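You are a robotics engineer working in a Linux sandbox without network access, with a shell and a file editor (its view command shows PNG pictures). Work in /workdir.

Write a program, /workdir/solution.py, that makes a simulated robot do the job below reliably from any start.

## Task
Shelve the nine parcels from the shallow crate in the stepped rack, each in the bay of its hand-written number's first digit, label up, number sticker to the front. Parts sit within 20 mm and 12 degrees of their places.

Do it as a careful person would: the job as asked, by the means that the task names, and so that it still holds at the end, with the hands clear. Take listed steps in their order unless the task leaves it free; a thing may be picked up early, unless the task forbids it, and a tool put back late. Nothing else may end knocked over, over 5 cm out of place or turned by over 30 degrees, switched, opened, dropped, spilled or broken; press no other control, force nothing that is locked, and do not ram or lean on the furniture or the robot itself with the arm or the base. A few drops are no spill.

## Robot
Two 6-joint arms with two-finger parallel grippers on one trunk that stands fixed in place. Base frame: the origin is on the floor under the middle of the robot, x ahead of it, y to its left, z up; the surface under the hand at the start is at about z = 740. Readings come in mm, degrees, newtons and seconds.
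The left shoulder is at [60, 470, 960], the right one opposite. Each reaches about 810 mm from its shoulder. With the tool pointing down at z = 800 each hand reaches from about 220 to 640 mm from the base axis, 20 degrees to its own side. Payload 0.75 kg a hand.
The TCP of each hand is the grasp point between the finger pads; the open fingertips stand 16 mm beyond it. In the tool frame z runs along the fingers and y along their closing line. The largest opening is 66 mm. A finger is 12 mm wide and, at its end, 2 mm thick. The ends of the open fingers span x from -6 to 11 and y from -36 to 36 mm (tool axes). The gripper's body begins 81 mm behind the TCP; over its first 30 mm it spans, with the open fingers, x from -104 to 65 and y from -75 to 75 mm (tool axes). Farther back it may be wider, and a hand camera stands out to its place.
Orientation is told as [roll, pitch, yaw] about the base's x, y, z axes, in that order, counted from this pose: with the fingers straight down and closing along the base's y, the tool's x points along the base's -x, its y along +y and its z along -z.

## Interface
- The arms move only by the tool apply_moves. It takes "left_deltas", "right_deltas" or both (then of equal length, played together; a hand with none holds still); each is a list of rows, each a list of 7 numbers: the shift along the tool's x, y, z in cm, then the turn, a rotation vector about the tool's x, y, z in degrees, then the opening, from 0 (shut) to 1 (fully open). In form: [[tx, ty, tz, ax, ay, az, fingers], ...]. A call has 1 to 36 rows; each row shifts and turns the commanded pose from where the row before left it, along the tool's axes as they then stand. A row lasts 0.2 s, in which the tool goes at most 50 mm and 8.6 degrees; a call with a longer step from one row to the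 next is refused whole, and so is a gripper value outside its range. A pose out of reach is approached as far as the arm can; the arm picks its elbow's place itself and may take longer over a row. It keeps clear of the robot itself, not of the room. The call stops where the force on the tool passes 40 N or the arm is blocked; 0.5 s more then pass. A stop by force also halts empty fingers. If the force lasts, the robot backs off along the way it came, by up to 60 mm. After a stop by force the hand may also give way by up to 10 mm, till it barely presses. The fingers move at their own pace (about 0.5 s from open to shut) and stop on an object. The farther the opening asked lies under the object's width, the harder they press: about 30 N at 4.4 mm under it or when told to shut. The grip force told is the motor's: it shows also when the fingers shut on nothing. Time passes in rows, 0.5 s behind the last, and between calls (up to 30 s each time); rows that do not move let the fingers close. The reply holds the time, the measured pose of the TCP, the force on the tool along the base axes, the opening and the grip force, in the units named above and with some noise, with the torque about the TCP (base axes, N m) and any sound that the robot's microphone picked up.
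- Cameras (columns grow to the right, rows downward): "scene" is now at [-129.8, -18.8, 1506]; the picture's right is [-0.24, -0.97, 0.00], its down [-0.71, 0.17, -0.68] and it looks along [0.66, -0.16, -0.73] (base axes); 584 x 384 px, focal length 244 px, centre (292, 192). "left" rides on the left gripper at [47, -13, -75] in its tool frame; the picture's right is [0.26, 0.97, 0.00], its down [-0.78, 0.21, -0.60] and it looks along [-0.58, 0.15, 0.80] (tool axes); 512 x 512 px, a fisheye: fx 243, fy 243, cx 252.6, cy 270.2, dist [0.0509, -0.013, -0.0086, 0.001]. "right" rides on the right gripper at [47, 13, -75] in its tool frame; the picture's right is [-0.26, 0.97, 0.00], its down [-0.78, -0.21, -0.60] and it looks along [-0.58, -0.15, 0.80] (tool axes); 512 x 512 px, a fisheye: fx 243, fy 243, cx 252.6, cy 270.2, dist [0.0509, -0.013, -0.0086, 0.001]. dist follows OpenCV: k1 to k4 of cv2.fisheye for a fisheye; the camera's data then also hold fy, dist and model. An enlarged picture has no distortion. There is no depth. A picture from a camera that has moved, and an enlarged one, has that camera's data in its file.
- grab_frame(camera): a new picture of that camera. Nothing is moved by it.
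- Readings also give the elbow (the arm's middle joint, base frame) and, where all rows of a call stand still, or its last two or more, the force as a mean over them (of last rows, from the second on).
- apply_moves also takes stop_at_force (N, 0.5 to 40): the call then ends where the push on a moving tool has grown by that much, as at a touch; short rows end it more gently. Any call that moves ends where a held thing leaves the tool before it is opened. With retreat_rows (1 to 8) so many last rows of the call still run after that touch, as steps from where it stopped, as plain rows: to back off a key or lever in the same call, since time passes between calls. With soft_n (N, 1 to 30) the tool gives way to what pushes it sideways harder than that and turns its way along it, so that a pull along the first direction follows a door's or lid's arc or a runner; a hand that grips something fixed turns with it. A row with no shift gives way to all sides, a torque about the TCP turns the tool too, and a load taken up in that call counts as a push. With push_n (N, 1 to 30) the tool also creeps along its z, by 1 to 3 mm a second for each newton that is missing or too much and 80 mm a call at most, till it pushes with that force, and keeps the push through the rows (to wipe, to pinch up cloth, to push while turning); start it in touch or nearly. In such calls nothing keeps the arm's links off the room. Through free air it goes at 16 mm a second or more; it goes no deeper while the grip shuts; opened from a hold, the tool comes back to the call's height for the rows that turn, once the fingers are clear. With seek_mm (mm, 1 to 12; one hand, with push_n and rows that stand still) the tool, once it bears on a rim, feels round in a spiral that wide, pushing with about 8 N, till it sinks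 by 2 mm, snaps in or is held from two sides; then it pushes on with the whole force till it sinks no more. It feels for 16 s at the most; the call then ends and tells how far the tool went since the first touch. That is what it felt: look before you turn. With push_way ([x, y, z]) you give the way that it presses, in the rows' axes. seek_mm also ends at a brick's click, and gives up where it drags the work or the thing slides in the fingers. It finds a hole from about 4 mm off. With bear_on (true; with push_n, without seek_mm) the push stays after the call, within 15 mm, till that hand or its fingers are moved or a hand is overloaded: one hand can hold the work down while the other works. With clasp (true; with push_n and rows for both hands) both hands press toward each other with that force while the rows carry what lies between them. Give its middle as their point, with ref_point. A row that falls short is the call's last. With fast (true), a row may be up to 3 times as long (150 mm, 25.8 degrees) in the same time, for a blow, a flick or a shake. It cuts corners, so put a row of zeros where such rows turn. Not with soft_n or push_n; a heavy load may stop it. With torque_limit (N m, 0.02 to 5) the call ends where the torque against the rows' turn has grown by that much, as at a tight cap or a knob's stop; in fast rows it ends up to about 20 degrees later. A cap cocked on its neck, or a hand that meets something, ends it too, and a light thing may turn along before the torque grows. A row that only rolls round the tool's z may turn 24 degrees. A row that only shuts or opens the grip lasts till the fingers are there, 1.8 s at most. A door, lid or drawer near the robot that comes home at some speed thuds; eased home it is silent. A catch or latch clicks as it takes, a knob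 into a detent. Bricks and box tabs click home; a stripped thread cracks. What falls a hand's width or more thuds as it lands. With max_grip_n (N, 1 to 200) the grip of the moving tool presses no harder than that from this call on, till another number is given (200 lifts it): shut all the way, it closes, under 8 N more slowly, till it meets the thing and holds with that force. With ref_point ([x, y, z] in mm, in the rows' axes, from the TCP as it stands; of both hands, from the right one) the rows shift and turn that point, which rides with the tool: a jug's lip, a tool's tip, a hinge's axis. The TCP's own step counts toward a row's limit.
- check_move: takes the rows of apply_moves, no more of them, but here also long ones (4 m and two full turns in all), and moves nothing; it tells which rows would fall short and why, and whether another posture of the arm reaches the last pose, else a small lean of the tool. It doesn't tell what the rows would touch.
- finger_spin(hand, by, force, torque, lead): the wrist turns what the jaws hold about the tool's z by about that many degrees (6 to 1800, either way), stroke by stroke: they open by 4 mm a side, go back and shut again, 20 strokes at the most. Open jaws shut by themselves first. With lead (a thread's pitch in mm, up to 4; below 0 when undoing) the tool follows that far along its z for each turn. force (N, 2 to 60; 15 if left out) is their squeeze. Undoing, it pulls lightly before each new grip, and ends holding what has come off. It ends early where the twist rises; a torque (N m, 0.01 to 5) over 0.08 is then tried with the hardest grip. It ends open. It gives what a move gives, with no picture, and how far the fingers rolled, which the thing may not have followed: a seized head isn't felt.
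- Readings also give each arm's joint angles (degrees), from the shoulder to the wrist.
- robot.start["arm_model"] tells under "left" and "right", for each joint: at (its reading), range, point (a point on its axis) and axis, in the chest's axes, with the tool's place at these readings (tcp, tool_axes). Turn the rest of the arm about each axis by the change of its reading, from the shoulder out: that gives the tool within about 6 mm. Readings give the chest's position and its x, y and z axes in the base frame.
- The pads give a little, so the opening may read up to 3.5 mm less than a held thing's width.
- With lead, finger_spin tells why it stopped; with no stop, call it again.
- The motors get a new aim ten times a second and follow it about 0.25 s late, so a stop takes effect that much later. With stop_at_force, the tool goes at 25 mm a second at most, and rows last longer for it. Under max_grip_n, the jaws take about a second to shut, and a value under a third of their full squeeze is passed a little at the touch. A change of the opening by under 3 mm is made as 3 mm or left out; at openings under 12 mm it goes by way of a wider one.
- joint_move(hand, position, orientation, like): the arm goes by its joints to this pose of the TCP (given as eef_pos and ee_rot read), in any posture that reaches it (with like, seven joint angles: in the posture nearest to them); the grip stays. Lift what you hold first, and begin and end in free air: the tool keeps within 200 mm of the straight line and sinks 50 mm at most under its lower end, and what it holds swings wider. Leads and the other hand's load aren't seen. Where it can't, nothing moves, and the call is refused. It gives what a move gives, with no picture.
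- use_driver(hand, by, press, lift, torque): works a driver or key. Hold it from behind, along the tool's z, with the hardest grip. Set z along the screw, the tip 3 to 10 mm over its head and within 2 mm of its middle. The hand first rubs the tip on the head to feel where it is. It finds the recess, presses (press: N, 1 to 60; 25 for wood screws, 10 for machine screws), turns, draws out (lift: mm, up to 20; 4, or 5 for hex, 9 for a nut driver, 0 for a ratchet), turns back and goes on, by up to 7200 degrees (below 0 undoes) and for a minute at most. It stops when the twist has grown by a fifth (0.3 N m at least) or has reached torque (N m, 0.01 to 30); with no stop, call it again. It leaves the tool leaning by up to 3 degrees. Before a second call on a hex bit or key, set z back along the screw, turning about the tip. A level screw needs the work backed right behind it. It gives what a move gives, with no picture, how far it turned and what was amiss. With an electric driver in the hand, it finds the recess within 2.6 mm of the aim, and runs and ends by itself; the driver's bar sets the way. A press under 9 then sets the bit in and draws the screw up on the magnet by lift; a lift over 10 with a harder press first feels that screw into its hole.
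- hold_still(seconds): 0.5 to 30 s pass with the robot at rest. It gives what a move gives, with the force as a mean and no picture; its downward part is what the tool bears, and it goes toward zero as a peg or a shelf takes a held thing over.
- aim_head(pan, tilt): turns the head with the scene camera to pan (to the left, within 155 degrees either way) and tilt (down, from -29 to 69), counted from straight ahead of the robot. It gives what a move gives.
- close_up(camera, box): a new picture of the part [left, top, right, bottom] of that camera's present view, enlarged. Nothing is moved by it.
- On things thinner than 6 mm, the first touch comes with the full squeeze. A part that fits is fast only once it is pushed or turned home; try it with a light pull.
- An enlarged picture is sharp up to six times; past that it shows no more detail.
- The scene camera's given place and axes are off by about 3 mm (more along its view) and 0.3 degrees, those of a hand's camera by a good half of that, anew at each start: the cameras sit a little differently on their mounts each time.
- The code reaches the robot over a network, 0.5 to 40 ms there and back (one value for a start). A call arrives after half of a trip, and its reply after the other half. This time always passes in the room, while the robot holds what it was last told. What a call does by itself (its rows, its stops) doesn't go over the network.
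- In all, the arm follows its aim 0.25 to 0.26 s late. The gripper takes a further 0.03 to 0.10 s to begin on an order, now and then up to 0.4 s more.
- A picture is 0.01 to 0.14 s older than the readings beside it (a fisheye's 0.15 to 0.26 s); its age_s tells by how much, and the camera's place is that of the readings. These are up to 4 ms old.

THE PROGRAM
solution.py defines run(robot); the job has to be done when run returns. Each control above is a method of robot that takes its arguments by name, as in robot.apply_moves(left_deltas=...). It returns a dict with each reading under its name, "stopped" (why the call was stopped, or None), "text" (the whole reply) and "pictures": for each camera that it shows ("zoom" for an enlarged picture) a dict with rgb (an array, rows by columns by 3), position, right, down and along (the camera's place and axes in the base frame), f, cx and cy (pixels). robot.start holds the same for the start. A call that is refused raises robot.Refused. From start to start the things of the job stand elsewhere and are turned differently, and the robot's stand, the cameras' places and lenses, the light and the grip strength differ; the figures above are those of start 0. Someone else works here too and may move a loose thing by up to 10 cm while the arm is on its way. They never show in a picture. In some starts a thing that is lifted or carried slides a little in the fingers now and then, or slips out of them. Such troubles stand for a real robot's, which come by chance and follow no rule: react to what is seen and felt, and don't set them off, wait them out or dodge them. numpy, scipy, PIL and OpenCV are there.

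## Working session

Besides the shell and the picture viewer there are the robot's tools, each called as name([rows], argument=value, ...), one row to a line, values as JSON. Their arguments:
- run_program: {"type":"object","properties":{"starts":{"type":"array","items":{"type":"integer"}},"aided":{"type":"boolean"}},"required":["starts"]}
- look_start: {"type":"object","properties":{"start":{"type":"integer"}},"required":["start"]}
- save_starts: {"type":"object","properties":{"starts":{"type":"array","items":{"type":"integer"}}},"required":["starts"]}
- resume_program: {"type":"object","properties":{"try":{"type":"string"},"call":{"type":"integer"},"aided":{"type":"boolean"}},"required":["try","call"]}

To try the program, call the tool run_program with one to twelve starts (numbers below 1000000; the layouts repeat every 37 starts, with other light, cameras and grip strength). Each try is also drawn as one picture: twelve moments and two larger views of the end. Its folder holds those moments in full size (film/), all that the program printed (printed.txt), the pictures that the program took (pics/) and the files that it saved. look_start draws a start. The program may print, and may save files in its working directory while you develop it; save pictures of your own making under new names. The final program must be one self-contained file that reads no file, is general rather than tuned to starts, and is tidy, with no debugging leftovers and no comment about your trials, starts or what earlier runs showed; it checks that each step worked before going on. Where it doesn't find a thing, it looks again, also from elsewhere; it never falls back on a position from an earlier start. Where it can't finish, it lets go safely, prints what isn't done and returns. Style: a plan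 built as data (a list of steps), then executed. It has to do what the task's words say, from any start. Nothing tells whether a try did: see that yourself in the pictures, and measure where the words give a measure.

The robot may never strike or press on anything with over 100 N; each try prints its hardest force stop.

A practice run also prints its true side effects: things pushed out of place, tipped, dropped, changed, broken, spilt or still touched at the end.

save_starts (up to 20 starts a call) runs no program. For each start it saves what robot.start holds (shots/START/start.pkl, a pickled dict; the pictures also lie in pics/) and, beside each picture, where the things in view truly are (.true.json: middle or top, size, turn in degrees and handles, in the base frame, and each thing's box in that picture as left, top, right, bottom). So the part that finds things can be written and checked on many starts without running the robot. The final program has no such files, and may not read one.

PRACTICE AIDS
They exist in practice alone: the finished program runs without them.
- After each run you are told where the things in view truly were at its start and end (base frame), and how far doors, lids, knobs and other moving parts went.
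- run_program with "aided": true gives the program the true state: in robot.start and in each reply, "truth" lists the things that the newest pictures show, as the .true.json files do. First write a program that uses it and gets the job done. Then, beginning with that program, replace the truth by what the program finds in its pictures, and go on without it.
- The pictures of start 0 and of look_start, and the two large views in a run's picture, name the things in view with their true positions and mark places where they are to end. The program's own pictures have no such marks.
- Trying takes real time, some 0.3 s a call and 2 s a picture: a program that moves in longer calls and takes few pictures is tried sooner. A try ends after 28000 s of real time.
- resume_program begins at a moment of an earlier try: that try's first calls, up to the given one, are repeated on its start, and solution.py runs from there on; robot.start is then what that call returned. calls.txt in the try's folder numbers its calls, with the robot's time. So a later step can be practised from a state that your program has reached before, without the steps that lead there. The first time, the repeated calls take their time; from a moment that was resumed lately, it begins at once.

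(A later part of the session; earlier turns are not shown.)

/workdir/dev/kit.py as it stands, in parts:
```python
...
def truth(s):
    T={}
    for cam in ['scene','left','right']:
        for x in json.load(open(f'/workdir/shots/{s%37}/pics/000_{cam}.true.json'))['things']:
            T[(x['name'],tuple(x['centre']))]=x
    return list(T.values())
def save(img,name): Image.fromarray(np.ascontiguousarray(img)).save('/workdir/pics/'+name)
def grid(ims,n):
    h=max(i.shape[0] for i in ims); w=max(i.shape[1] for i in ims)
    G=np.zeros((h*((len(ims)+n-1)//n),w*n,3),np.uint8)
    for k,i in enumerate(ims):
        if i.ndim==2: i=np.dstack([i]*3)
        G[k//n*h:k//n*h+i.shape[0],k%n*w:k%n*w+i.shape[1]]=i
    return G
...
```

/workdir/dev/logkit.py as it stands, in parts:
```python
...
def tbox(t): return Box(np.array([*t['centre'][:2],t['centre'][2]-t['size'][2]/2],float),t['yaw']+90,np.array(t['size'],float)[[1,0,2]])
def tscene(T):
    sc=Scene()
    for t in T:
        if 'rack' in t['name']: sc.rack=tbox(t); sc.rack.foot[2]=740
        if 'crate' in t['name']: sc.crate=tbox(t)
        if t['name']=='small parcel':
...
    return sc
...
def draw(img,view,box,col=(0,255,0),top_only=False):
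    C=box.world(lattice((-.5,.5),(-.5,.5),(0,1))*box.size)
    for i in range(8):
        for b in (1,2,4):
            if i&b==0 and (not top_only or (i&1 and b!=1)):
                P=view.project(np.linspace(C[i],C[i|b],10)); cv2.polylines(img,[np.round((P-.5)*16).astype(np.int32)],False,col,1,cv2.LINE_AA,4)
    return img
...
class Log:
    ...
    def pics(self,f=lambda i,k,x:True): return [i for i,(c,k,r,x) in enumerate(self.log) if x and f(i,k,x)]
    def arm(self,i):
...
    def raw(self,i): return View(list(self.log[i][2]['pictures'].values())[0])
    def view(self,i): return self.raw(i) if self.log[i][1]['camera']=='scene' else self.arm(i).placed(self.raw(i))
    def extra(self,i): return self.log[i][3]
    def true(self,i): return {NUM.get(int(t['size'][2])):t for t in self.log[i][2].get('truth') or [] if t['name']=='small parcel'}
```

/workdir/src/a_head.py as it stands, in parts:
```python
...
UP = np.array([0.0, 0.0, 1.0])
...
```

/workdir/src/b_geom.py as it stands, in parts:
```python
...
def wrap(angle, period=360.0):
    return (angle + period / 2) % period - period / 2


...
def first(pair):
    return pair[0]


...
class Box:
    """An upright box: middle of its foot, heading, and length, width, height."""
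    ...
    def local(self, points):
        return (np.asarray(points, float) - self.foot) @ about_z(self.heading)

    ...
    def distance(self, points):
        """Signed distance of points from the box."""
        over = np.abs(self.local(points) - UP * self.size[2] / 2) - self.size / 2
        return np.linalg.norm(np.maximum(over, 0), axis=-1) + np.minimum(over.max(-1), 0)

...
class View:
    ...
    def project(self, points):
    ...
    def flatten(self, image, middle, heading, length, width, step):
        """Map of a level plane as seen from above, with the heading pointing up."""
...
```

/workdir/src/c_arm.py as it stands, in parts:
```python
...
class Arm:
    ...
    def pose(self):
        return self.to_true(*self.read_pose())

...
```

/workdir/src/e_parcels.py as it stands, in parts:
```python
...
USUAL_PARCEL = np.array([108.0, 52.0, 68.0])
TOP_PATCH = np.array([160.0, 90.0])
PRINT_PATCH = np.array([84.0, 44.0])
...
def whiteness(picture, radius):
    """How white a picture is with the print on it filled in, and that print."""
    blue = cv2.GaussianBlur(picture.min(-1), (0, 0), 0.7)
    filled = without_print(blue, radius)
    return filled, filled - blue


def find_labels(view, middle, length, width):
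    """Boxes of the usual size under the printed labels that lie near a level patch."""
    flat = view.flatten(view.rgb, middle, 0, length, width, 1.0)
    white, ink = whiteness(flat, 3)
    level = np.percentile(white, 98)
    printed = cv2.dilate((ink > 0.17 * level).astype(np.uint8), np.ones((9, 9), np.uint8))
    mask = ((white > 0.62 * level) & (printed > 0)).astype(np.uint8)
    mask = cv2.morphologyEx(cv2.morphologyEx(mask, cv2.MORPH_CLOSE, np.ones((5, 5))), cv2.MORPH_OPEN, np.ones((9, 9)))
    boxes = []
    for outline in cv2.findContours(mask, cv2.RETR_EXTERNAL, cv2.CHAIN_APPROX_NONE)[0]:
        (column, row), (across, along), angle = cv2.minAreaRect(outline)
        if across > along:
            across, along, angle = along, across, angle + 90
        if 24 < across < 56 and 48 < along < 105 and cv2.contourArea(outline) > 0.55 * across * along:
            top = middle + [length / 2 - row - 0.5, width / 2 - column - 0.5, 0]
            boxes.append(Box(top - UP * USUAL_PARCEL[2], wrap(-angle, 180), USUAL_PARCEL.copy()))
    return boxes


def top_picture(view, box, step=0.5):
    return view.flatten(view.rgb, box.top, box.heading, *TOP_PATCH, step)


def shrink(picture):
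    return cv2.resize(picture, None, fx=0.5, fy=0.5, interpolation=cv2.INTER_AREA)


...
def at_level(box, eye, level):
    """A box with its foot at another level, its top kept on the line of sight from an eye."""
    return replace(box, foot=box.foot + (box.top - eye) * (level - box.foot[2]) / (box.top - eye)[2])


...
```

```bash
cd /workdir && cat src/h_job.py src/i_run.py; cat dev/build.sh dev/hook.py dev/ev.py dev/t13.py
```

```text
# ---------------------------------------------------------------- doing the job

PARKING = {"left": Pose(np.array([280.0, 600.0, 1100.0]), 0, 0), "right": Pose(np.array([280.0, -700.0, 1100.0]), 0, 0)}
WAITING = {"left": Pose(np.array([330.0, 470.0, 1040.0]), 0, 0), "right": Pose(np.array([330.0, -470.0, 1040.0]), 0, 0)}
TABLE_SPOTS = ((470, 130), (470, 400), (470, -140), (300, 130))
BAYS = 9
GRIP_FORCE = 14.0
PARCEL_WEIGHT = 1.6
HOVER = 60.0
PRESS = 6.0


class Job:
    def __init__(self, robot):
        self.link = Link(robot)
        self.arms = {side: Arm(self.link, side) for side in ("left", "right")}
        self.scene = Scene()
        self.hold = None
        self.watch = None
        self.head = None

    def execute(self, steps):
        for step in steps:
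            getattr(self, step.action)(step)

    # moves

    def outline(self, arm):
        """Points on a hand and on what it holds."""
        points = hand_points(arm, arm.reading("finger_gap"))
        if self.hold and self.hold.side == arm.side:
            size = self.scene.parcels[self.hold.number].box.size
            points = np.vstack([points, self.hold.in_tool(Box(np.zeros(3), 0.0, size).skin())])
        return points

    def obstacles(self):
        return self.scene.obstacles(without=[self.hold.number] if self.hold else [])

    def travel(self, arm, goal):
        stopped = arm.follow(route(arm, goal, self.outline(arm), self.obstacles()))
        if stopped or np.linalg.norm(arm.pose()[0] - goal.position) > 25:
            raise Trouble(f"the {arm.side} hand did not get through: {stopped}")

    def take_turn(self, side):
        """Send the other hand out of the way and return this one."""
        for other in self.arms.values():
            if other.side != side and other.sign * other.pose()[0][1] < 450:
                self.travel(other, WAITING[other.side])
        return self.arms[side]

    def rise(self, arm, height):
        """Straight up by `height`, or as far as the arm reaches."""
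        here = arm.as_pose()
        while height > 15 and arm.ease(here.position + UP * height, here.axes) < 0:
            height -= 5
        arm.slide(here.shifted(up=height), pace=10.0)

    # steps

    def park(self, step):
        arm, goal = self.arms[step.side], PARKING[step.side]
        if self.scene.rack is None:
            arm.slide(goal, pace=35.0)
        else:
            self.travel(arm, goal)

    def enlarge(self, box):
        return self.link.enlarge("scene", self.head, box.skin())

    def find_rack(self, step):
        self.link.call("aim_head", pan=0, tilt=54)
        self.head = self.link.grab("scene")
        rough = spot_rack(self.head)
        self.scene.rack = fit_rack(self.enlarge(replace(rough, size=RACK_SIZE + [60, 60, -80])), rough)
        if self.scene.rack is None:
            raise Trouble("the rack is not to be seen")

    def find_parcels(self, step):
        patch = np.array([380.0, 500.0, USUAL_PARCEL[2] + 5])
        for spot in TABLE_SPOTS:
            for _ in range(3):
                area = Box(np.array([*spot, TABLE_Z]), 0.0, patch)
                view = self.enlarge(area)
                labels = find_labels(view, area.top, *patch[:2] + 60)
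                if len(labels) < 2:
                    break
                middle = np.mean([box.top[:2] for box in labels], axis=0)
                if len(labels) == BAYS and np.abs(middle - spot).max() < 40:
                    headings = np.median([box.heading for box in labels]) + np.arange(-8, 9)
                    self.scene.crate = find_crate(view, middle, 45, headings)
                    self.scene.parcels = {-k: Parcel(box, [(view, box)]) for k, box in enumerate(labels)}
                    return
                spot = middle
        raise Trouble("the nine parcels are not to be seen")

    def sight_parcels(self, step):
        arm, crate = self.take_turn(step.side), self.scene.crate
        self.travel(arm, outlook(arm, crate.top + UP * 15, step.distance, step.heading))
        sight_labels(arm, list(self.scene.parcels.values()))

    def photograph(self, step):
        arm = self.arms[step.side]
        view = arm.look()
        for parcel in self.scene.parcels.values():
            corners = parcel.box.part((-70, 70), (-42, 42), (parcel.box.size[2],) * 2).skin()
            parcel.note(arm.placed(self.link.enlarge(arm.side, view, corners)))

    def read_labels(self, step):
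        parcels = list(self.scene.parcels.values())
        if min(len(parcel.sightings) for parcel in parcels) < 3:
            raise Trouble("the hands did not see every parcel")
        for parcel in parcels:
            square_up(parcel)
            parcel.reframe(0, 0, 180 * upside_down(parcel))
        numbers, lead = assign_numbers(parcels)
        if lead < 0.5:
            raise Trouble("the numbers are not clear")
        self.scene.parcels = dict(zip(numbers, parcels))

    def sight_plates(self, step):
        arm, rack = self.arms["right"], self.scene.rack
        for x, y, z, heading, pitch in ((-110, 0, 260, 0, 12), (-100, -110, 220, 20, 20),
                                        (-40, 120, 250, -20, 5), (-90, 150, 210, 10, 25)):
            pose = Pose(rack.world([x, y, z]), rack.heading + heading, pitch)
            while arm.ease(pose.position, pose.axes) < 0.3:
                pose = replace(pose, position=pose.position + (WAITING["right"].position - pose.position) * 0.1)
            self.travel(arm, pose)
            sight_rack(arm, arm.look(), rack)

    def find_again(self, step):
        """Find the crate and every parcel anew, and judge which parcels sit in their bays."""
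        scene = self.scene
        centres = [scene.rack.foot, scene.crate.foot, RELAY_SPOT + [60, 0, 0], *TABLE_SPOTS]
        areas = [Box(np.array([*centre[:2], TABLE_Z]), 0.0, np.array([400.0, 520.0, 150.0])) for centre in centres]
        found = {}
        for area in areas:
            if len(found) == BAYS and area is not areas[1]:
                continue
            view = self.enlarge(area)
            if area is areas[1]:
                scene.crate = refind_crate(view, scene.crate)
            missing = [number for number in scene.parcels if number not in found]
            for number in missing:
                box = scene.confirm(number, view)
                if box:
                    found[number] = box
            area.view = view
        for area, number in product(areas, scene.parcels):
            if number not in found:
                box = scene.search(number, area.view, area)
                if box:
                    found[number] = box
        for number, parcel in scene.parcels.items():
            parcel.box, parcel.lost = found.get(number, parcel.box), number not in found
            parcel.shelved = number in found and scene.sits_right(number, parcel.box)

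    def check_rack(self):
        """Raise trouble if the head sees the rack elsewhere than it was."""
        rack = self.scene.rack
        seen = fit_rack(self.enlarge(replace(rack, size=RACK_SIZE + [60, 60, -80])), rack)
        if seen and np.abs(seen.world(PLATES) - rack.world(PLATES)).max() > 6:
            self.scene.rack = seen
            raise Trouble("the rack has moved")

    def measure(self, arm, number):
        """A parcel's box as a hand above it sees it."""
        view = arm.look()
        likeness, box = self.scene.parcels[number].locate(view, 22)
        if not self.scene.is_parcel(number, view, likeness, box):
            raise Trouble(f"parcel {number} is not where it was")
        return box

    def check_grip(self, arm):
        if not 38 < arm.reading("finger_gap") < 62:
            raise Trouble(f"parcel {self.hold.number} is not in the hand")

    def check_hold(self, arm, view):
        """See whether the held parcel has slid in the fingers."""
        self.check_grip(arm)
        likeness, hold = self.watch.find(view.rgb, self.hold)
        if likeness > 0.5:
            self.hold = hold

    def pick(self, step):
        arm, parcel = self.take_turn(step.side), self.scene.parcels[step.number]
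        arm.opening = 1.0
        grip = grip_on(parcel.box, step.backwards, step.pitch)
        clear = max(self.scene.highest_near(parcel.box, step.number), parcel.box.top[2])
        self.travel(arm, grip.shifted(up=max(clear + 32 - grip.position[2], HOVER)))
        seen = self.measure(arm, step.number)
        if arm.descend(grip_on(seen, step.backwards, step.pitch), GRIP_DEPTH + 22) > 7:
            raise Trouble(f"the fingers met something beside parcel {step.number}")
        arm.set_opening(0, rest=6, max_grip_n=GRIP_FORCE)
        here = arm.as_pose()
        ahead, _, up = (here.position - seen.foot) @ about_z(here.heading)
        self.hold, arm.load = Hold(step.side, step.number, step.backwards, ahead, up, here.pitch), PARCEL_WEIGHT
        self.check_grip(arm)
        self.watch = HoldWatch(arm.look(), arm.pose(), self.hold, seen.size)
        self.rise(arm, max(self.scene.highest_near(seen, step.number) - seen.foot[2], 10) + 28)
        self.check_hold(arm, arm.look())
        if self.hold.up > max(seen.size[2] - 2, up + 5):
            self.set_down(arm, seen, 10)
            raise Trouble(f"parcel {step.number} slid too far to be carried")

    def set_down(self, arm, place, guarded):
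        """Lower the held parcel till it stands at a place, let go and rise; the last `guarded` mm are tight."""
        parcel = self.scene.parcels[self.hold.number]
        pose = self.hold.pose_for(place)
        short = arm.descend(pose.shifted(up=-PRESS), guarded + PRESS) - PRESS
        if short > 14 and guarded > 14:
            raise Trouble(f"parcel {self.hold.number} met something on the way down")
        for depth in (2 * PRESS, 3 * PRESS):
            if short < PRESS + 2.5 - depth:
                short = arm.slide(pose.shifted(up=-depth), pace=4.0)[2] - depth
        arm.set_opening((arm.reading("finger_gap") + 8) / WIDEST_GAP)
        parcel.box, self.hold, arm.load = place, None, 0.0
        self.rise(arm, HOVER + 10)

    def relay(self, step):
        arm = self.take_turn(step.side)
        place = on_deck(step.heading, self.scene.parcels[step.number].box)
        self.travel(arm, self.hold.pose_for(place).shifted(up=42))
        self.check_hold(arm, arm.look())
        self.set_down(arm, place, 8)

    def shelve(self, step):
        arm, parcel = self.take_turn(step.side), self.scene.parcels[step.number]
        place = self.scene.in_bay(step.number).moved(-2, 0, 0)
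        above = TABLE_Z + STEPS[1]["floor"] + DIVIDER_HEIGHT + 30 - place.foot[2]
        self.travel(arm, self.hold.pose_for(place).shifted(-12, above))
        self.check_rack()
        view = arm.look()
        sight_rack(arm, view, self.scene.rack)
        self.check_hold(arm, view)
        self.set_down(arm, place, DIVIDER_HEIGHT + 5)
        parcel.box = self.measure(arm, step.number)
        parcel.shelved = self.scene.sits_right(step.number, parcel.box)
        if not parcel.shelved:
            raise Trouble(f"parcel {step.number} does not sit right")

    def free_hands(self, step):
        """Lift both hands clear; a parcel that is still held is set down on the deck."""
        if self.hold and not 38 < self.arms[self.hold.side].reading("finger_gap") < 62:
            arm = self.arms[self.hold.side]
            self.hold, arm.load = None, 0.0
            arm.set_opening(1)
        for arm in self.arms.values():
            if arm.pose()[0][2] < 940:
                self.rise(arm, min(960 - arm.pose()[0][2], 110))
        if self.hold:
            self.relay(Step("relay", self.hold.side, self.hold.number, heading=180.0 * self.hold.backwards))


LOOK_AROUND = [Step("free_hands"), Step("park", "left"), Step("park", "right"), Step("find_rack")]
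SURVEY = [*LOOK_AROUND, Step("find_parcels"), Step("sight_plates"),
          Step("sight_parcels", "right", heading=10, distance=280),
          Step("sight_parcels", "right", heading=35, distance=340),
          Step("sight_parcels", "left", heading=-30, distance=380),
          Step("sight_parcels", "left", heading=10, distance=250),
          Step("sight_parcels", "left", heading=-15, distance=330),
          Step("photograph", "left"), Step("read_labels")]
REVIEW = [*LOOK_AROUND, Step("find_again")]
ROUNDS = 14


def attempt(job, steps, tries=1):
    """Whether a list of steps was carried out to its end."""
    for _ in range(tries):
        try:
            job.execute(steps)
            return True
        except Trouble as trouble:
            print(trouble)
    return False


def run(robot):
    job = Job(robot)
    if attempt(job, SURVEY, tries=4):
        for _ in range(ROUNDS):
            plan = make_plan(job.arms, job.scene)
            if not plan:
                break
            attempt(job, plan)
            if not attempt(job, REVIEW, tries=3):
                break
    left_over = [number for number in range(1, BAYS + 1)
                 if number not in job.scene.parcels or not job.scene.parcels[number].shelved]
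    print(f"Not shelved: the parcels for bays {left_over}." if left_over else "All nine parcels are shelved.")
#!/bin/bash
cd /workdir
cat src/[a-y]_*.py "$@" > solution.py
python -c "import ast;ast.parse(open('/workdir/solution.py').read())" && wc -l solution.py


import pickle, copy, time
np.set_printoptions(suppress=True,linewidth=200,precision=1)
NUM={61:1,77:2,57:3,69:4,65:5,81:6,73:7,59:8,55:9}
def tbox(t): return Box(np.array([*t['centre'][:2],t['centre'][2]-t['size'][2]/2],float),t['yaw']+90,np.array(t['size'],float)[[1,0,2]])
LOG=[]; TRACE=open('trace.txt','w'); JOB=None; TRUE={}
def T(*a): print(*a,file=TRACE); TRACE.flush()
_call=Link.call; _init=Job.__init__; _execute=Job.execute; _follow=Arm.follow
def init(self,robot):
    global JOB
    _init(self,robot); JOB=self; LOG.append(('start',{},dict(robot.start),None))
def traced(self,control,**k):
    r=_call(self,control,**k)
    extra=None
    if r.get('pictures'):
        extra=copy.deepcopy(dict(errors={s:(a.errors,a.covariance) for s,a in JOB.arms.items()},hold=JOB.hold and {a:b for a,b in vars(JOB.hold).items() if not isinstance(b,(View,np.ndarray))},boxes={n:vars(p.box) for n,p in JOB.scene.parcels.items()},rack=JOB.scene.rack and vars(JOB.scene.rack),step=getattr(JOB,'now',None) and vars(JOB.now)))
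    LOG.append((control,k,dict(r),extra)); n=len(LOG)-1
    if control=='apply_moves':
        side='left' if 'left_deltas' in k else 'right'; rows=k[side+'_deltas']; a=JOB.arms[side]; P=a.as_pose()
        T(n,r['clock'],side,len(rows),{x:y for x,y in k.items() if 'deltas' not in x} or '',P.position,round(P.heading,1),round(P.pitch,1),'F',r[side+'_force'],'gap',r[side+'_finger_gap'],r[side+'_grip_force'],r['stopped'] or '')
        extra=[l for l in r['text'].split('\n') if not any(l.startswith(x) for x in('clock','left_','right_','chest','head','stopped in')) and 'allow a turn' not in l]
        if extra: T('   TEXT',extra)
    else: T(n,control,k)
    if r.get('pictures'):
        for t in r.get('truth') or []:
            key=NUM.get(int(t['size'][2])) if t['name']=='small parcel' else t['name'] if 'parcel' in t['name'] else None
            if key is None: continue
            now=np.array([*t['centre'],t['yaw'],t['tilt']])
            if key in TRUE and np.abs(now-TRUE[key]).max()>2.5:
                T('      TRUTH' if key==getattr(JOB.now,'number',None) else '   TRUTH-OTHER',key,TRUE[key],'->',now)
            TRUE[key]=now
        if JOB.hold and JOB.hold.number in TRUE and r.get('truth') and k.get('camera')==JOB.hold.side:
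            p,a=JOB.arms[JOB.hold.side].pose(); size=JOB.scene.parcels[JOB.hold.number].box.size
            T('      HELD true-think',(TRUE[JOB.hold.number][:3]-(p+a@JOB.hold.in_tool(UP*size[2]/2)))@about_z(JOB.arms[JOB.hold.side].as_pose().heading),'tilt',TRUE[JOB.hold.number][4])
    return r
def execute(self,steps):
    for s in steps: T('--',*[v for v in vars(s).values()]); self.now=s; _execute(self,[s])
def follow(self,poses,**k):
    r=_follow(self,poses,**k)
    if poses:
        p,a=self.pose(); T('        miss',((p-poses[-1][0])@about_z(self.as_pose().heading)),turn_of(a@poses[-1][1].T),(self.lag()/(self.slack(p,a)+1e-9)))
    return r
Link.call=traced; Job.__init__=init; Job.execute=execute; Arm.follow=follow
def spy(name,show=lambda r,*a: r):
    f=globals()[name]
    def g(*a,**k):
        r=f(*a,**k); T('      '+name.upper(),show(r,*a)); return r
    globals()[name]=g
spy('sight_rack'); spy('sight_labels'); spy('assign_numbers')
spy('make_plan',lambda r,*a:[(s.side[0],s.action,s.number,s.backwards,s.pitch) for s in r if s.action=='pick'])
_locate=Parcel.locate
def locate(self,view,reach):
    l,b=_locate(self,view,reach); T('      LOCATE',round(l,2),'shift',self.box.local(b.foot),round(wrap(b.heading-self.box.heading),1)); return l,b
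Parcel.locate=locate
_find=HoldWatch.find
def find(self,rgb,hold):
    l,h=_find(self,rgb,hold); T('      SLID',round(l,2),np.array([h.ahead-self.first.ahead,h.up-self.first.up,h.pitch-self.first.pitch]),'grip',round(float(JOB.scene.parcels[h.number].box.size[2]-h.up),1)); return l,h
HoldWatch.find=find
spy('fit_rack',lambda r,v,rough: r and (r.foot-rough.foot,round(r.heading-rough.heading,1)))
spy('refind_crate',lambda r,v,c: (r.foot-c.foot,round(r.heading-c.heading,1)))
_again=Job.find_again
def again(self,step):
    _again(self,step); T('      AGAIN',{n:'lost' if p.lost else (self.scene.in_bay(n).local(p.box.foot)[:2].round().tolist() if p.shelved else p.box.foot.round().tolist()) for n,p in self.scene.parcels.items()})
Job.find_again=again
_tinit=Trouble.__init__
def tinit(self,*a): T('   TROUBLE',*a); _tinit(self,*a)
Trouble.__init__=tinit
_run=run
def run(robot):
    t0=time.process_time()
    try: _run(robot)
    finally:
        pickle.dump(LOG,open('log.pkl','wb')); T('cpu',time.process_time()-t0)
import sys,glob,re
for run in sys.argv[1:]:
  for d in sorted(glob.glob(f'/workdir/runs/{run}')):
    print('=====',d); step=''; n=0; last=None; shown=None
    for l in open(d+'/trace.txt'):
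        l=l.rstrip(); s=l.strip(); show=False
        if l.startswith('--'): step=' '.join(l.split()[1:6]); last=None
        m=re.match(r'(\d+) ',l)
        if m: n=m.group(1)
        if s.startswith('MAKE_PLAN'): print('PLAN',' '.join(f"{a}{b}{'b' if c=='True' else ''}@{p}" for a,b,c,p in re.findall(r"\('(\w)', 'pick', (\d), (\w+), (\d+)",s))); continue
        if s.startswith(('TROUBLE','TEXT','AGAIN','cpu','ASSIGN')): show=True
        if s.startswith('TRUTH-OTHER'):
            v=[float(x) for x in re.findall(r'-?\d+\.',s)]; show=max(abs(a-b) for a,b in zip(v[:5],v[5:]))>4.5
        if s.startswith('SLID'):
            v=[float(x) for x in re.findall(r'-?\d+\.\d*',s)]; show=v[0]<.6 or max(abs(x) for x in v[1:4])>2.6 and v[1:4]!=last; last=v[1:4]
        if s.startswith('LOCATE'):
            v=[float(x) for x in re.findall(r'-?\d+\.\d*',s)]; show=v[0]<.8 or max(abs(x) for x in v[1:4])>8
        if s.startswith('FIT_RACK') and step.startswith('shelve'):
            v=[float(x) for x in re.findall(r'-?\d+\.\d*',s)]; show=not v or max(abs(x) for x in v)>2.5
        if s.startswith('REFIND'):
            v=[float(x) for x in re.findall(r'-?\d+\.\d*',s)]; show=max(abs(x) for x in v)>6.5
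        if show: print(f'{n:>4} {step:24}',s[:230])
from logkit import *
A=Log('018_start4'); ims=[]
for i in A.pics(lambda i,k,x:x['step']['action']=='find_parcels')[:3]:
    v=A.raw(i); mid=np.array([480,20,813.]); flat=v.flatten(v.rgb,mid,0,440,560,1.0).copy()
    for b in find_labels(v,mid,440,560): cv2.circle(flat,(int(280-(b.top-mid)[1]),int(220-(b.top-mid)[0])),8,(255,0,0),2)
    ims.append(flat)
save(grid(ims,3),'a.png')
```

```bash
cd /workdir && cat dev/logkit.py dev/kit.py; ls runs | tail -20; ls shots/0 shots/0/pics
```

```text
import sys,pickle,time,glob; sys.path.insert(0,'/workdir/dev')
from kit import save,grid,plot,truth
exec(''.join(open(f).read() for f in sorted(glob.glob('/workdir/src/[a-y]_*.py'))))
np.set_printoptions(suppress=True,linewidth=200,precision=2)
NUM={61:1,77:2,57:3,69:4,65:5,81:6,73:7,59:8,55:9}
def tbox(t): return Box(np.array([*t['centre'][:2],t['centre'][2]-t['size'][2]/2],float),t['yaw']+90,np.array(t['size'],float)[[1,0,2]])
def tscene(T):
    sc=Scene()
    for t in T:
        if 'rack' in t['name']: sc.rack=tbox(t); sc.rack.foot[2]=740
        if 'crate' in t['name']: sc.crate=tbox(t)
        if t['name']=='small parcel':
            b=tbox(t); b.foot[2]=t['foot_top_z'][0]; sc.parcels[NUM[int(t['size'][2])]]=Parcel(b,[])
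    return sc
class L: pass
def load(run):
    LOG,model=pickle.load(open(glob.glob(f'/workdir/runs/{run}*/log.pkl')[0],'rb'))
    for e in LOG:
        link=L(); link.state=dict(e['state'],arm_model=model); e['arms']={s:Arm(link,s) for s in('left','right')}
        for s,a in e['arms'].items(): a.errors,a.covariance=e['errors'][s]
        e['view']=View(e['pic'])
        if 'side' in e: e['arm']=e['arms'][e['side']]; e['view']=e['arm'].placed(e['view'])
    return LOG
def draw(img,view,box,col=(0,255,0),top_only=False):
    C=box.world(lattice((-.5,.5),(-.5,.5),(0,1))*box.size)
    for i in range(8):
        for b in (1,2,4):
            if i&b==0 and (not top_only or (i&1 and b!=1)):
                P=view.project(np.linspace(C[i],C[i|b],10)); cv2.polylines(img,[np.round((P-.5)*16).astype(np.int32)],False,col,1,cv2.LINE_AA,4)
    return img
class Replay:
    class Refused(Exception): pass
    def __init__(self,run):
        self.dir=sorted(glob.glob(f'/workdir/runs/{run}'))[0]; self.log=pickle.load(open(self.dir+'/log.pkl','rb')); self.start=self.log[0][2]; self.k=0
        self.seed=int(self.dir.split('start')[-1]); self.truth=tscene(truth(self.seed))
    def __getattr__(self,name):
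        def f(**k):
            self.k+=1; c,_,r,_=self.log[self.k]; assert c==name,(c,name,self.k); return r
        return f
def replay(run,steps):
    R=Replay(run); job=Job(R)
    def travel(arm,goal):
        while R.log[R.k+1][0]=='apply_moves': job.link.call('apply_moves')
    job.travel=travel; Arm.slide=lambda s,*a,**k: travel(s,None)
    job.execute(steps); return R,job
def nearest(R,box): return min(R.truth.parcels.items(),key=lambda p:np.linalg.norm((p[1].box.top-box.top)[:2]))
class Log:
    def __init__(self,run):
        self.dir=sorted(glob.glob(f'/workdir/runs/{run}'))[0]; self.log=pickle.load(open(self.dir+'/log.pkl','rb')); self.seed=int(self.dir.split('start')[-1])
    def pics(self,f=lambda i,k,x:True): return [i for i,(c,k,r,x) in enumerate(self.log) if x and f(i,k,x)]
    def arm(self,i):
        c,k,r,x=self.log[i]; link=L(); link.state={}; [link.state.update(e[2]) for e in self.log[:i+1]]; a=Arm(link,k['camera']); a.errors,a.covariance=x['errors'][a.side]; return a
    def raw(self,i): return View(list(self.log[i][2]['pictures'].values())[0])
    def view(self,i): return self.raw(i) if self.log[i][1]['camera']=='scene' else self.arm(i).placed(self.raw(i))
    def extra(self,i): return self.log[i][3]
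    def true(self,i): return {NUM.get(int(t['size'][2])):t for t in self.log[i][2].get('truth') or [] if t['name']=='small parcel'}
import numpy as np, cv2, json, pickle, glob, os
from PIL import Image
from scipy.spatial.transform import Rotation as Rot
def loadpic(path):
    path=path.replace('.png','').replace('.json','')
    d=json.load(open(path+'.json'))
    for k in ('position','right','down','along','dist'):
        if k in d: d[k]=np.array(d[k],float)
    d['rgb']=np.array(Image.open(path+'.png').convert('RGB'))
    return d
def camR(p): return np.stack([p['right'],p['down'],p['along']],1)
def proj(p,X):
    X=np.asarray(X,float); c=(X-p['position'])@camR(p)
    if p.get('model')=='fisheye':
        r=np.hypot(c[...,0],c[...,1]); th=np.arctan2(r,c[...,2]); k=p['dist']
        td=th*(1+k[0]*th**2+k[1]*th**4+k[2]*th**6+k[3]*th**8)
        s=td/np.maximum(r,1e-9)
        return np.stack([p['f']*c[...,0]*s+p['cx'],p['fy']*c[...,1]*s+p['cy']],-1)
    return np.stack([p['f']*c[...,0]/c[...,2]+p['cx'],p['f']*c[...,1]/c[...,2]+p['cy']],-1)
def ray(p,uv):
    uv=np.asarray(uv,float); x=(uv[...,0]-p['cx'])/p['f']; y=(uv[...,1]-p['cy'])/p.get('fy',p['f'])
    if p.get('model')=='fisheye':
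        td=np.hypot(x,y); th=td.copy(); k=p['dist']
        for _ in range(12): th=td/(1+k[0]*th**2+k[1]*th**4+k[2]*th**6+k[3]*th**8)
        s=np.sin(th)/np.maximum(td,1e-9); c=np.stack([x*s,y*s,np.cos(th)],-1)
    else:
        c=np.stack([x,y,np.ones_like(x)],-1); c/=np.linalg.norm(c,axis=-1,keepdims=True)
    return c@camR(p).T
def onz(p,uv,z):
    d=ray(p,uv); t=(z-p['position'][2])/d[...,2]; return p['position']+d*t[...,None]
def corners(t):
    a=np.radians(t['yaw']); R=np.array([[np.cos(a),-np.sin(a),0],[np.sin(a),np.cos(a),0],[0,0,1]])
    s=np.array(t['size'])/2
    return np.array([[i,j,k] for k in (-1,1) for i,j in ((-1,-1),(1,-1),(1,1),(-1,1))])*s@R.T+t['centre']
E=[(0,1),(1,2),(2,3),(3,0),(4,5),(5,6),(6,7),(7,4),(0,4),(1,5),(2,6),(3,7)]
def line(img,p,a,b,col,sc=1):
    P=proj(p,np.linspace(a,b,12))*sc
    cv2.polylines(img,[np.round((P-.5)*16).astype(np.int32)],False,col,1,cv2.LINE_AA,4)
def overlay(p,things,sc=1,edges=E):
    img=cv2.resize(p['rgb'],None,fx=sc,fy=sc,interpolation=cv2.INTER_CUBIC)
    for t in things:
        C=corners(t)
        for i,j in edges: line(img,p,C[i],C[j],(0,255,0),sc)
    return img
def truth(s):
    T={}
    for cam in ['scene','left','right']:
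        for x in json.load(open(f'/workdir/shots/{s%37}/pics/000_{cam}.true.json'))['things']:
            T[(x['name'],tuple(x['centre']))]=x
    return list(T.values())
def save(img,name): Image.fromarray(np.ascontiguousarray(img)).save('/workdir/pics/'+name)
def grid(ims,n):
    h=max(i.shape[0] for i in ims); w=max(i.shape[1] for i in ims)
    G=np.zeros((h*((len(ims)+n-1)//n),w*n,3),np.uint8)
    for k,i in enumerate(ims):
        if i.ndim==2: i=np.dstack([i]*3)
        G[k//n*h:k//n*h+i.shape[0],k%n*w:k%n*w+i.shape[1]]=i
    return G
def plot(series,title='',size=(260,220)):
    w,h=size; img=np.full((h,w,3),255,np.uint8); X=np.concatenate([s[0] for s in series]); Y=np.concatenate([s[1] for s in series])
    x0,x1,y0,y1=X.min(),X.max()+1e-9,Y.min(),Y.max()+1e-9
    f=lambda x,y:(int(8+(x-x0)/(x1-x0)*(w-16)),int(h-16-(y-y0)/(y1-y0)*(h-34)))
    cv2.line(img,f(0,y0),f(0,y1),(200,200,200)); cv2.line(img,f(x0,0),f(x1,0),(200,200,200))
    for (xs,ys),c in zip(series,[(0,0,255),(255,0,0),(0,160,0),(200,120,0),(0,0,0)]*4):
        for x,y in zip(xs,ys): cv2.circle(img,f(x,y),2,c,-1)
    cv2.putText(img,f'{title} y {y0:.2f}..{y1:.2f}',(4,12),0,.42,(0,0,0)); cv2.putText(img,f'x {x0:.2f}..{x1:.2f}',(4,h-3),0,.42,(0,0,0)); cv2.rectangle(img,(0,0),(w-1,h-1),(0,0,0))
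    return img
007_start5
008_start1
008_start12
008_start7
009_start0
010_start0
011_start0
012_start2
012_start4
013_start0
014_start0
015_start0
016_start29
016_start3
017_start29
017_start3
018_start0
018_start23
018_start29
018_start4
shots/0:
pics
start.pkl

shots/0/pics:
000_left.json
000_left.png
000_left.true.json
000_right.json
000_right.png
000_right.true.json
000_scene.json
000_scene.png
000_scene.true.json
```

```bash
cd /workdir && python dev/t13.py && ls pics/a.png; python - <<'E'
import glob
for d in sorted(glob.glob('/workdir/runs/*/log.pkl')): print(d)
E
```

```text
pics/a.png
/workdir/runs/008_start1/log.pkl
/workdir/runs/008_start12/log.pkl
/workdir/runs/008_start7/log.pkl
/workdir/runs/009_start0/log.pkl
/workdir/runs/010_start0/log.pkl
/workdir/runs/011_start0/log.pkl
/workdir/runs/012_start2/log.pkl
/workdir/runs/012_start4/log.pkl
/workdir/runs/013_start0/log.pkl
/workdir/runs/014_start0/log.pkl
/workdir/runs/015_start0/log.pkl
/workdir/runs/016_start29/log.pkl
/workdir/runs/016_start3/log.pkl
/workdir/runs/017_start29/log.pkl
/workdir/runs/017_start3/log.pkl
/workdir/runs/018_start0/log.pkl
/workdir/runs/018_start23/log.pkl
/workdir/runs/018_start29/log.pkl
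/workdir/runs/018_start4/log.pkl
```

View /workdir/pics/a.png

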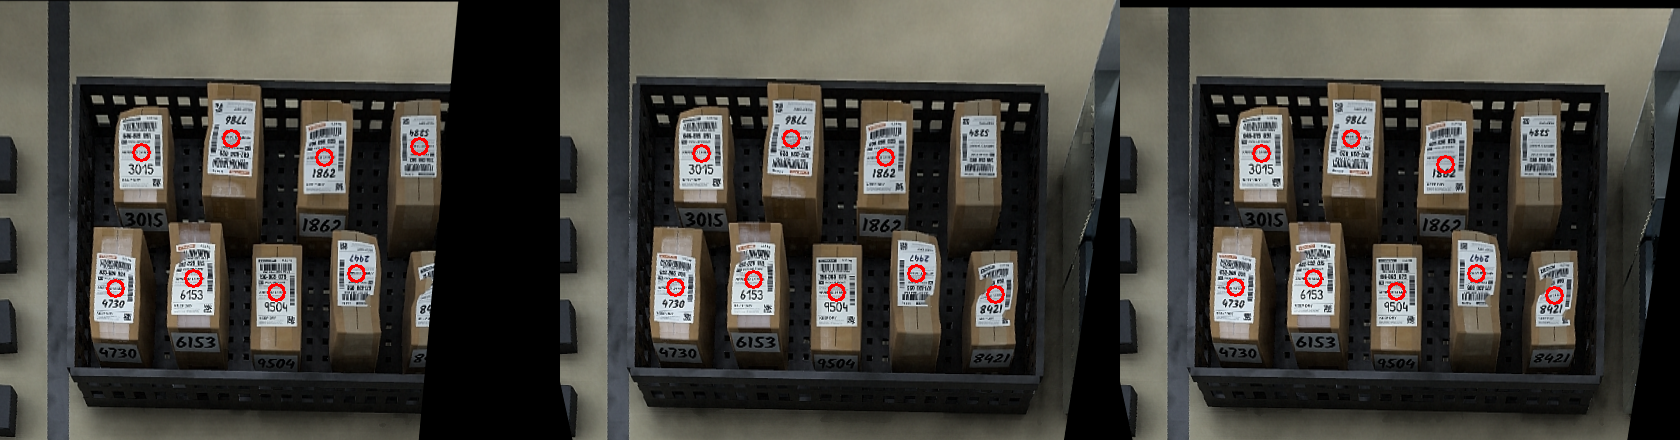

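```bash
cd /workdir && python - <<'E'
import re
p='src/e_parcels.py'; s=open(p).read()
a=s.index('def find_labels'); b=s.index('def top_picture')
s=s[:a]+'''def find_labels(view, middle, length, width):
    """Boxes of the usual size under the printed labels that lie near a level patch, the most label-like first."""
    white, ink = whiteness(view.flatten(view.rgb, middle, 0, length, width, 1.0), 3)
    found = []
    for level in np.percentile(white, 98) * np.arange(0.3, 0.8, 0.07):
        printed = cv2.dilate((ink > 0.27 * level).astype(np.uint8), np.ones((9, 9), np.uint8))
        mask = cv2.morphologyEx(printed * (white > level), cv2.MORPH_CLOSE, np.ones((5, 5)))
        mask = cv2.morphologyEx(mask, cv2.MORPH_OPEN, np.ones((9, 9)))
        for outline in cv2.findContours(mask, cv2.RETR_EXTERNAL, cv2.CHAIN_APPROX_NONE)[0]:
            (column, row), (across, along), angle = cv2.minAreaRect(outline)
            if across > along:
                across, along, angle = along, across, angle + 90
            if 24 < across < 56 and 48 < along < 105:
                inside = cv2.fillPoly(np.zeros_like(mask), [outline], 1) > 0
                fill = min(inside.sum() / (across * along), 1)
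                strength = np.percentile(ink[inside], 80) * fill ** 2 / (1 + ((np.r_[along, across] / LABEL_SIZE - 1) ** 2).sum() * 8)
                top = middle + [length / 2 - row - 0.5, width / 2 - column - 0.5, 0]
                found.append((strength, Box(top - UP * USUAL_PARCEL[2], wrap(-angle, 180), USUAL_PARCEL.copy())))
    labels = []
    for strength, box in sorted(found, key=first, reverse=True):
        if all(other.distance(box.top) > 12 for _, other in labels):
            labels.append((strength, box))
    return labels


'''+s[b:]
s=s.replace('TOP_PATCH = ','LABEL_SIZE = np.array([74.0, 39.0])\nTOP_PATCH = ',1)
open(p,'w').write(s)
E
cat > dev/t13.py <<'E'
from logkit import *
import sys
ims=[]
for d in sorted(glob.glob('/workdir/runs/01[2-9]*/log.pkl')+glob.glob('/workdir/runs/02*/log.pkl')):
    run=d.split('/')[-2]
    if len(sys.argv)>1 and not run.startswith(sys.argv[1]): continue
    try: A=Log(run); idx=[i for i,(c,k,r,x) in enumerate(A.log) if c=='close_up' and k['camera']=='scene']
    except Exception as e: print(run,'skip',e); continue
    sc=tscene(truth(A.seed))
    for i in idx[1:4]:
        x=A.log[i][3]
        if x and x.get('step') and x['step']['action']!='find_parcels': continue
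        v=A.raw(i); mid=np.array([*sc.crate.foot[:2],813.]); t0=time.time(); Ls=find_labels(v,mid,440,560)
        tops=[at_level(p.box,v.position,813-p.box.size[2]).top for p in sc.parcels.values()]
        print(run,i,f'{time.time()-t0:.2f}',' '.join(f"{s:.0f}({min(np.linalg.norm(t-b.top) for t in tops):.0f})" for s,b in Ls))
E
python dev/t13.py
```

```text
012_start2 skip too many values to unpack (expected 4)
012_start4 skip too many values to unpack (expected 4)
013_start0 skip too many values to unpack (expected 4)
014_start0 skip too many values to unpack (expected 4)
015_start0 skip too many values to unpack (expected 4)
016_start29 6 0.06 19(5) 19(5) 17(5) 17(4) 16(7) 16(4) 15(2) 13(7)
016_start29 7 0.06 19(6) 18(5) 18(5) 17(5) 16(4) 16(5) 15(7) 14(5) 14(2)
016_start3 6 0.06 35(5) 28(6) 25(3) 25(4) 25(4) 24(3) 23(4) 22(1)
016_start3 7 0.05 33(5) 27(6) 26(6) 23(2) 23(4) 23(2) 23(4) 21(4) 20(1)
017_start29 6 0.06 19(5) 19(5) 17(5) 17(4) 16(7) 16(4) 15(7) 13(7)
017_start29 7 0.06 19(6) 18(5) 18(5) 17(12) 16(4) 16(5) 15(7) 14(5) 14(2)
017_start3 6 0.05 33(5) 28(6) 25(4) 24(3) 24(5) 23(4) 23(2) 21(1)
017_start3 7 0.06 33(6) 26(7) 25(4) 24(6) 24(2) 23(3) 23(4) 20(4) 19(1)
018_start0 6 0.05 29(6) 25(5) 23(5) 23(5) 21(8) 20(5) 19(5) 19(4)
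018_start0 7 0.05 29(6) 25(5) 23(4) 23(5) 21(8) 20(6) 20(4) 19(4) 17(5)
018_start23 6 0.10 22(12) 21(1) 19(3) 19(14) 18(4) 17(12) 17(11) 17(11) 16(9)
018_start23 7 0.10 24(12) 23(2) 21(3) 20(14) 18(4) 18(11) 18(12) 17(11) 15(9)
018_start29 6 0.05 19(5) 19(5) 17(5) 17(4) 16(7) 16(4) 15(7) 13(7)
018_start29 7 0.05 19(6) 18(5) 18(5) 17(5) 16(4) 16(5) 15(7) 14(2) 14(5)
018_start4 6 0.07 38(4) 34(3) 33(6) 33(5) 32(8) 31(3) 31(6) 28(5)
018_start4 7 0.06 37(3) 37(6) 36(5) 33(3) 32(6) 31(6) 29(8) 28(5) 23(4)
018_start4 8 0.05 41(5) 36(6) 36(3) 36(6) 32(3) 31(8) 30(6) 26(5) 24(3)
```

```bash
cd /workdir && cat > dev/t15.py <<'E'
from logkit import *
ims=[]
for run,i in (('018_start23',7),('017_start29',7)):
    A=Log(run); sc=tscene(truth(A.seed)); v=A.raw(i); mid=np.array([*sc.crate.foot[:2],813.]); flat=v.flatten(v.rgb,mid,0,440,560,1.0).copy()
    for s,b in find_labels(v,mid,440,560): cv2.circle(flat,(int(280-(b.top-mid)[1]),int(220-(b.top-mid)[0])),4,(255,0,0),2)
    for p in sc.parcels.values():
        t=at_level(p.box,v.position,813-p.box.size[2]).top; cv2.circle(flat,(int(280-(t-mid)[1]),int(220-(t-mid)[0])),3,(0,255,0),-1)
    ims.append(flat)
save(grid(ims,2),'a.png')
E
python dev/t15.py; grep -n "TROUBLE" -B14 runs/018_start0/trace.txt | cut -c1-200 | head -40
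```

```text
161-        miss [1.  1.3 5.6] [ 0.3 -0.3 -0.1] [-1.5  0.9  1.4  0.9 -1.   0. ]
162-77 124.8 right 6  [ 552.  -102.2  838.7] 6.5 26.3 F [0.7, 0.1, 2.3] gap 45.4 14.3 
163-        miss [0.5 1.  3. ] [ 0.3 -0.3  0.3] [ 1.2  1.1  1.4 -1.1 -1.1 -0. ]
164-78 126.5 right 6  [ 552.2 -102.5  830.9] 6.4 26.2 F [-4.5, -3.7, 1.6] gap 45.4 14.1 
165-        miss [0.7 0.7 4.3] [ 0.1 -0.3  0.2] [-0.7  1.1  0.3 -1.3 -0.9 -0. ]
166-79 128.2 right 6  [ 552.4 -103.   823.3] 5.6 26.1 F [-7.4, -7.7, 2.2] gap 45.4 14.2 
167-        miss [0.8 0.2 2.4] [ 0.1 -0.1 -0.6] [ 2.5  1.4 -0.2 -1.3  1.  -0. ]
168-80 130.0 right 6  [ 554.7 -100.8  823. ] 6.3 26.9 F [5.8, 5.6, 5.7] gap 45.8 15.0 
169-        miss [3.4 2.1 5.3] [ 0.6 -0.8  0.1] [-1.   2.   3.6 -1.2 -1.3 -0. ]
170-81 131.7 right 6  [ 553.2 -102.   823.3] 6.0 26.5 F [9.1, 8.1, -2.9] gap 45.4 13.9 
171-        miss [1.7 1.2 5.5] [ 0.4 -0.5 -0.2] [-0.  -0.7  1.3  0.9  0.7 -0. ]
172-82 133.2 right 3  [ 551.8 -102.6  822. ] 6.3 26.4 F [4.2, 4.0, -2.6] gap 53.8 0.1 
173-83 135.9 right 11  [ 553.1 -101.1  889.9] 6.2 26.1 F [1.7, 2.0, -5.1] gap 53.8 0.0 
174-        miss [ 1.5  1.4 -2.1] [-0.1  0.3 -0.1] [-1.1 -1.7 -1.6  0.6  1.2  0. ]
175:   TROUBLE parcel 5 slid too far to be carried
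--
196-      MAKE_PLAN [('l', 'pick', 3, False, 0), ('r', 'pick', 3, False, 0), ('r', 'pick', 2, False, 0), ('l', 'pick', 7, True, 26), ('r', 'pick', 7, False, 0), ('l', 'pick', 6, False, 0), ('r', 'pick
197--- pick left 3 False 0 0.0 0.0
198-92 156.9 left 22  [527.4 179.5 856.6] 3.5 -0.6 F [-12.2, 7.6, -0.4] gap 65.9 0.0 
199-        miss [ 0.2  1.9 -3.6] [ 0.2  0.7 -0.2] [ 0.1  0.6 -1.3  0.6  1.3 -0. ]
200-93 grab_frame {'camera': 'left'}
201-      LOCATE 0.99 shift [-0.3  0.1  0. ] 0.0
202-94 159.1 left 6  [526.7 179.8 844.3] 3.8 -0.2 F [3.5, -1.8, 3.4] gap 65.9 0.0 
203-        miss [-0.2  2.1  1.3] [-0.1  0.2  0.1] [-1.   0.8  1.6  0.5 -1.3  0. ]
204-95 160.9 left 6  [526.8 176.7 838.4] 3.9 0.1 F [0.6, 1.0, 3.6] gap 65.9 0.1 
205-        miss [-0.3 -1.   0.4] [-0.3 -0.1  0.2] [-3.5  1.1  1.3  1.8 -1.2  0. ]
206-96 163.0 left 8  [528.3 174.9 821.3] 4.2 0.8 F [5.4, -2.4, 10.5] gap 65.9 0.0 
207-        miss [ 1.1 -2.9  9. ] [-0.  -0.8  0.5] [-2.7  2.9  4.3 -2.1 -3.   0. ]
208-97 164.9 left 7  [534.6 171.4 822.2] 3.6 2.4 F [-8.0, 4.3, 9.3] gap 65.9 0.1 
209-        miss [ 7.1 -6.7 22.8] [-1.5 -2.5 -0.1] [ 2.   3.   2.2 -2.5 -0.8  0. ]
210:   TROUBLE the fingers met something beside parcel 3
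```

View /workdir/pics/a.png

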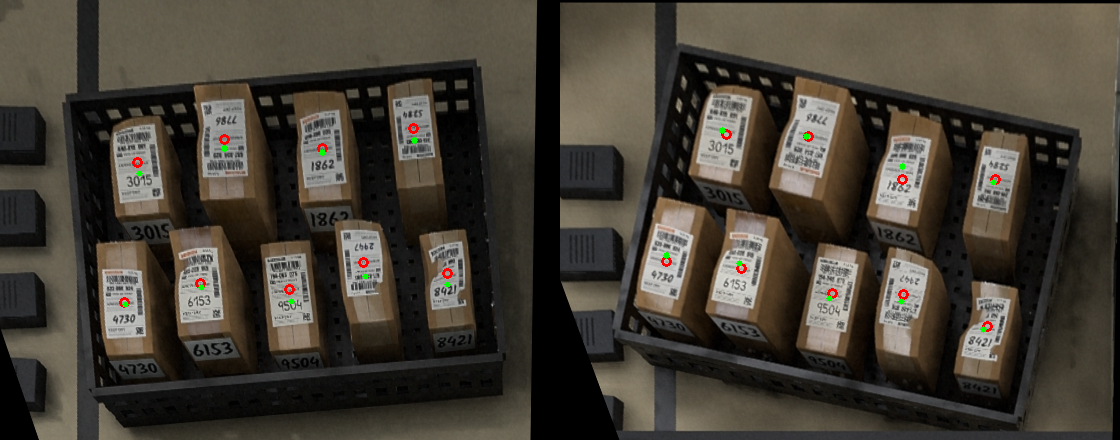

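```bash
cd /workdir && cat > dev/t16.py <<'E'
from logkit import *
A=Log('018_start0'); ims=[]
for i in A.pics(lambda i,k,x:x['step']['action']=='pick' and x['step']['number']==3 and k['camera']!='scene')[:3]:
    v=A.view(i); x=A.extra(i); b=Box(**x['boxes'][3]); t=A.true(i)[3]; arm=A.arm(i)
    print(i,b.foot,b.heading,b.size,'true',t['centre'],t['yaw']+90,b.local(tbox(t).foot))
    img=v.rgb.copy(); draw(img,v,b,top_only=True)
    p,a=arm.pose()
    for y in (-33,33):
        P=v.project(p+np.array([[-6,y,16],[6,y,16],[6,y,0],[-6,y,0]])@a.T); cv2.polylines(img,[np.round((P-.5)*16).astype(np.int32)],True,(255,0,0),1,cv2.LINE_AA,4)
    ims.append(cv2.resize(img[100:450,80:430],None,fx=1.6,fy=1.6,interpolation=cv2.INTER_CUBIC))
save(grid(ims,3),'a.png')
E
python dev/t16.py
```

```text
93 [527.3  177.62 745.  ] 3.7098388671875 [97.61 54.19 59.39] true [528.0, 182.0, 774.0] 6.0 [0.98 4.33 0.5 ]
107 [534.54 173.62 745.  ] 3.7098388671875 [97.61 54.19 59.39] true [536.0, 178.0, 774.0] 5.0 [1.74 4.27 0.5 ]
116 [534.54 173.62 745.  ] 3.7098388671875 [97.61 54.19 59.39] true [536.0, 174.0, 774.0] 5.0 [1.48 0.28 0.5 ]
```

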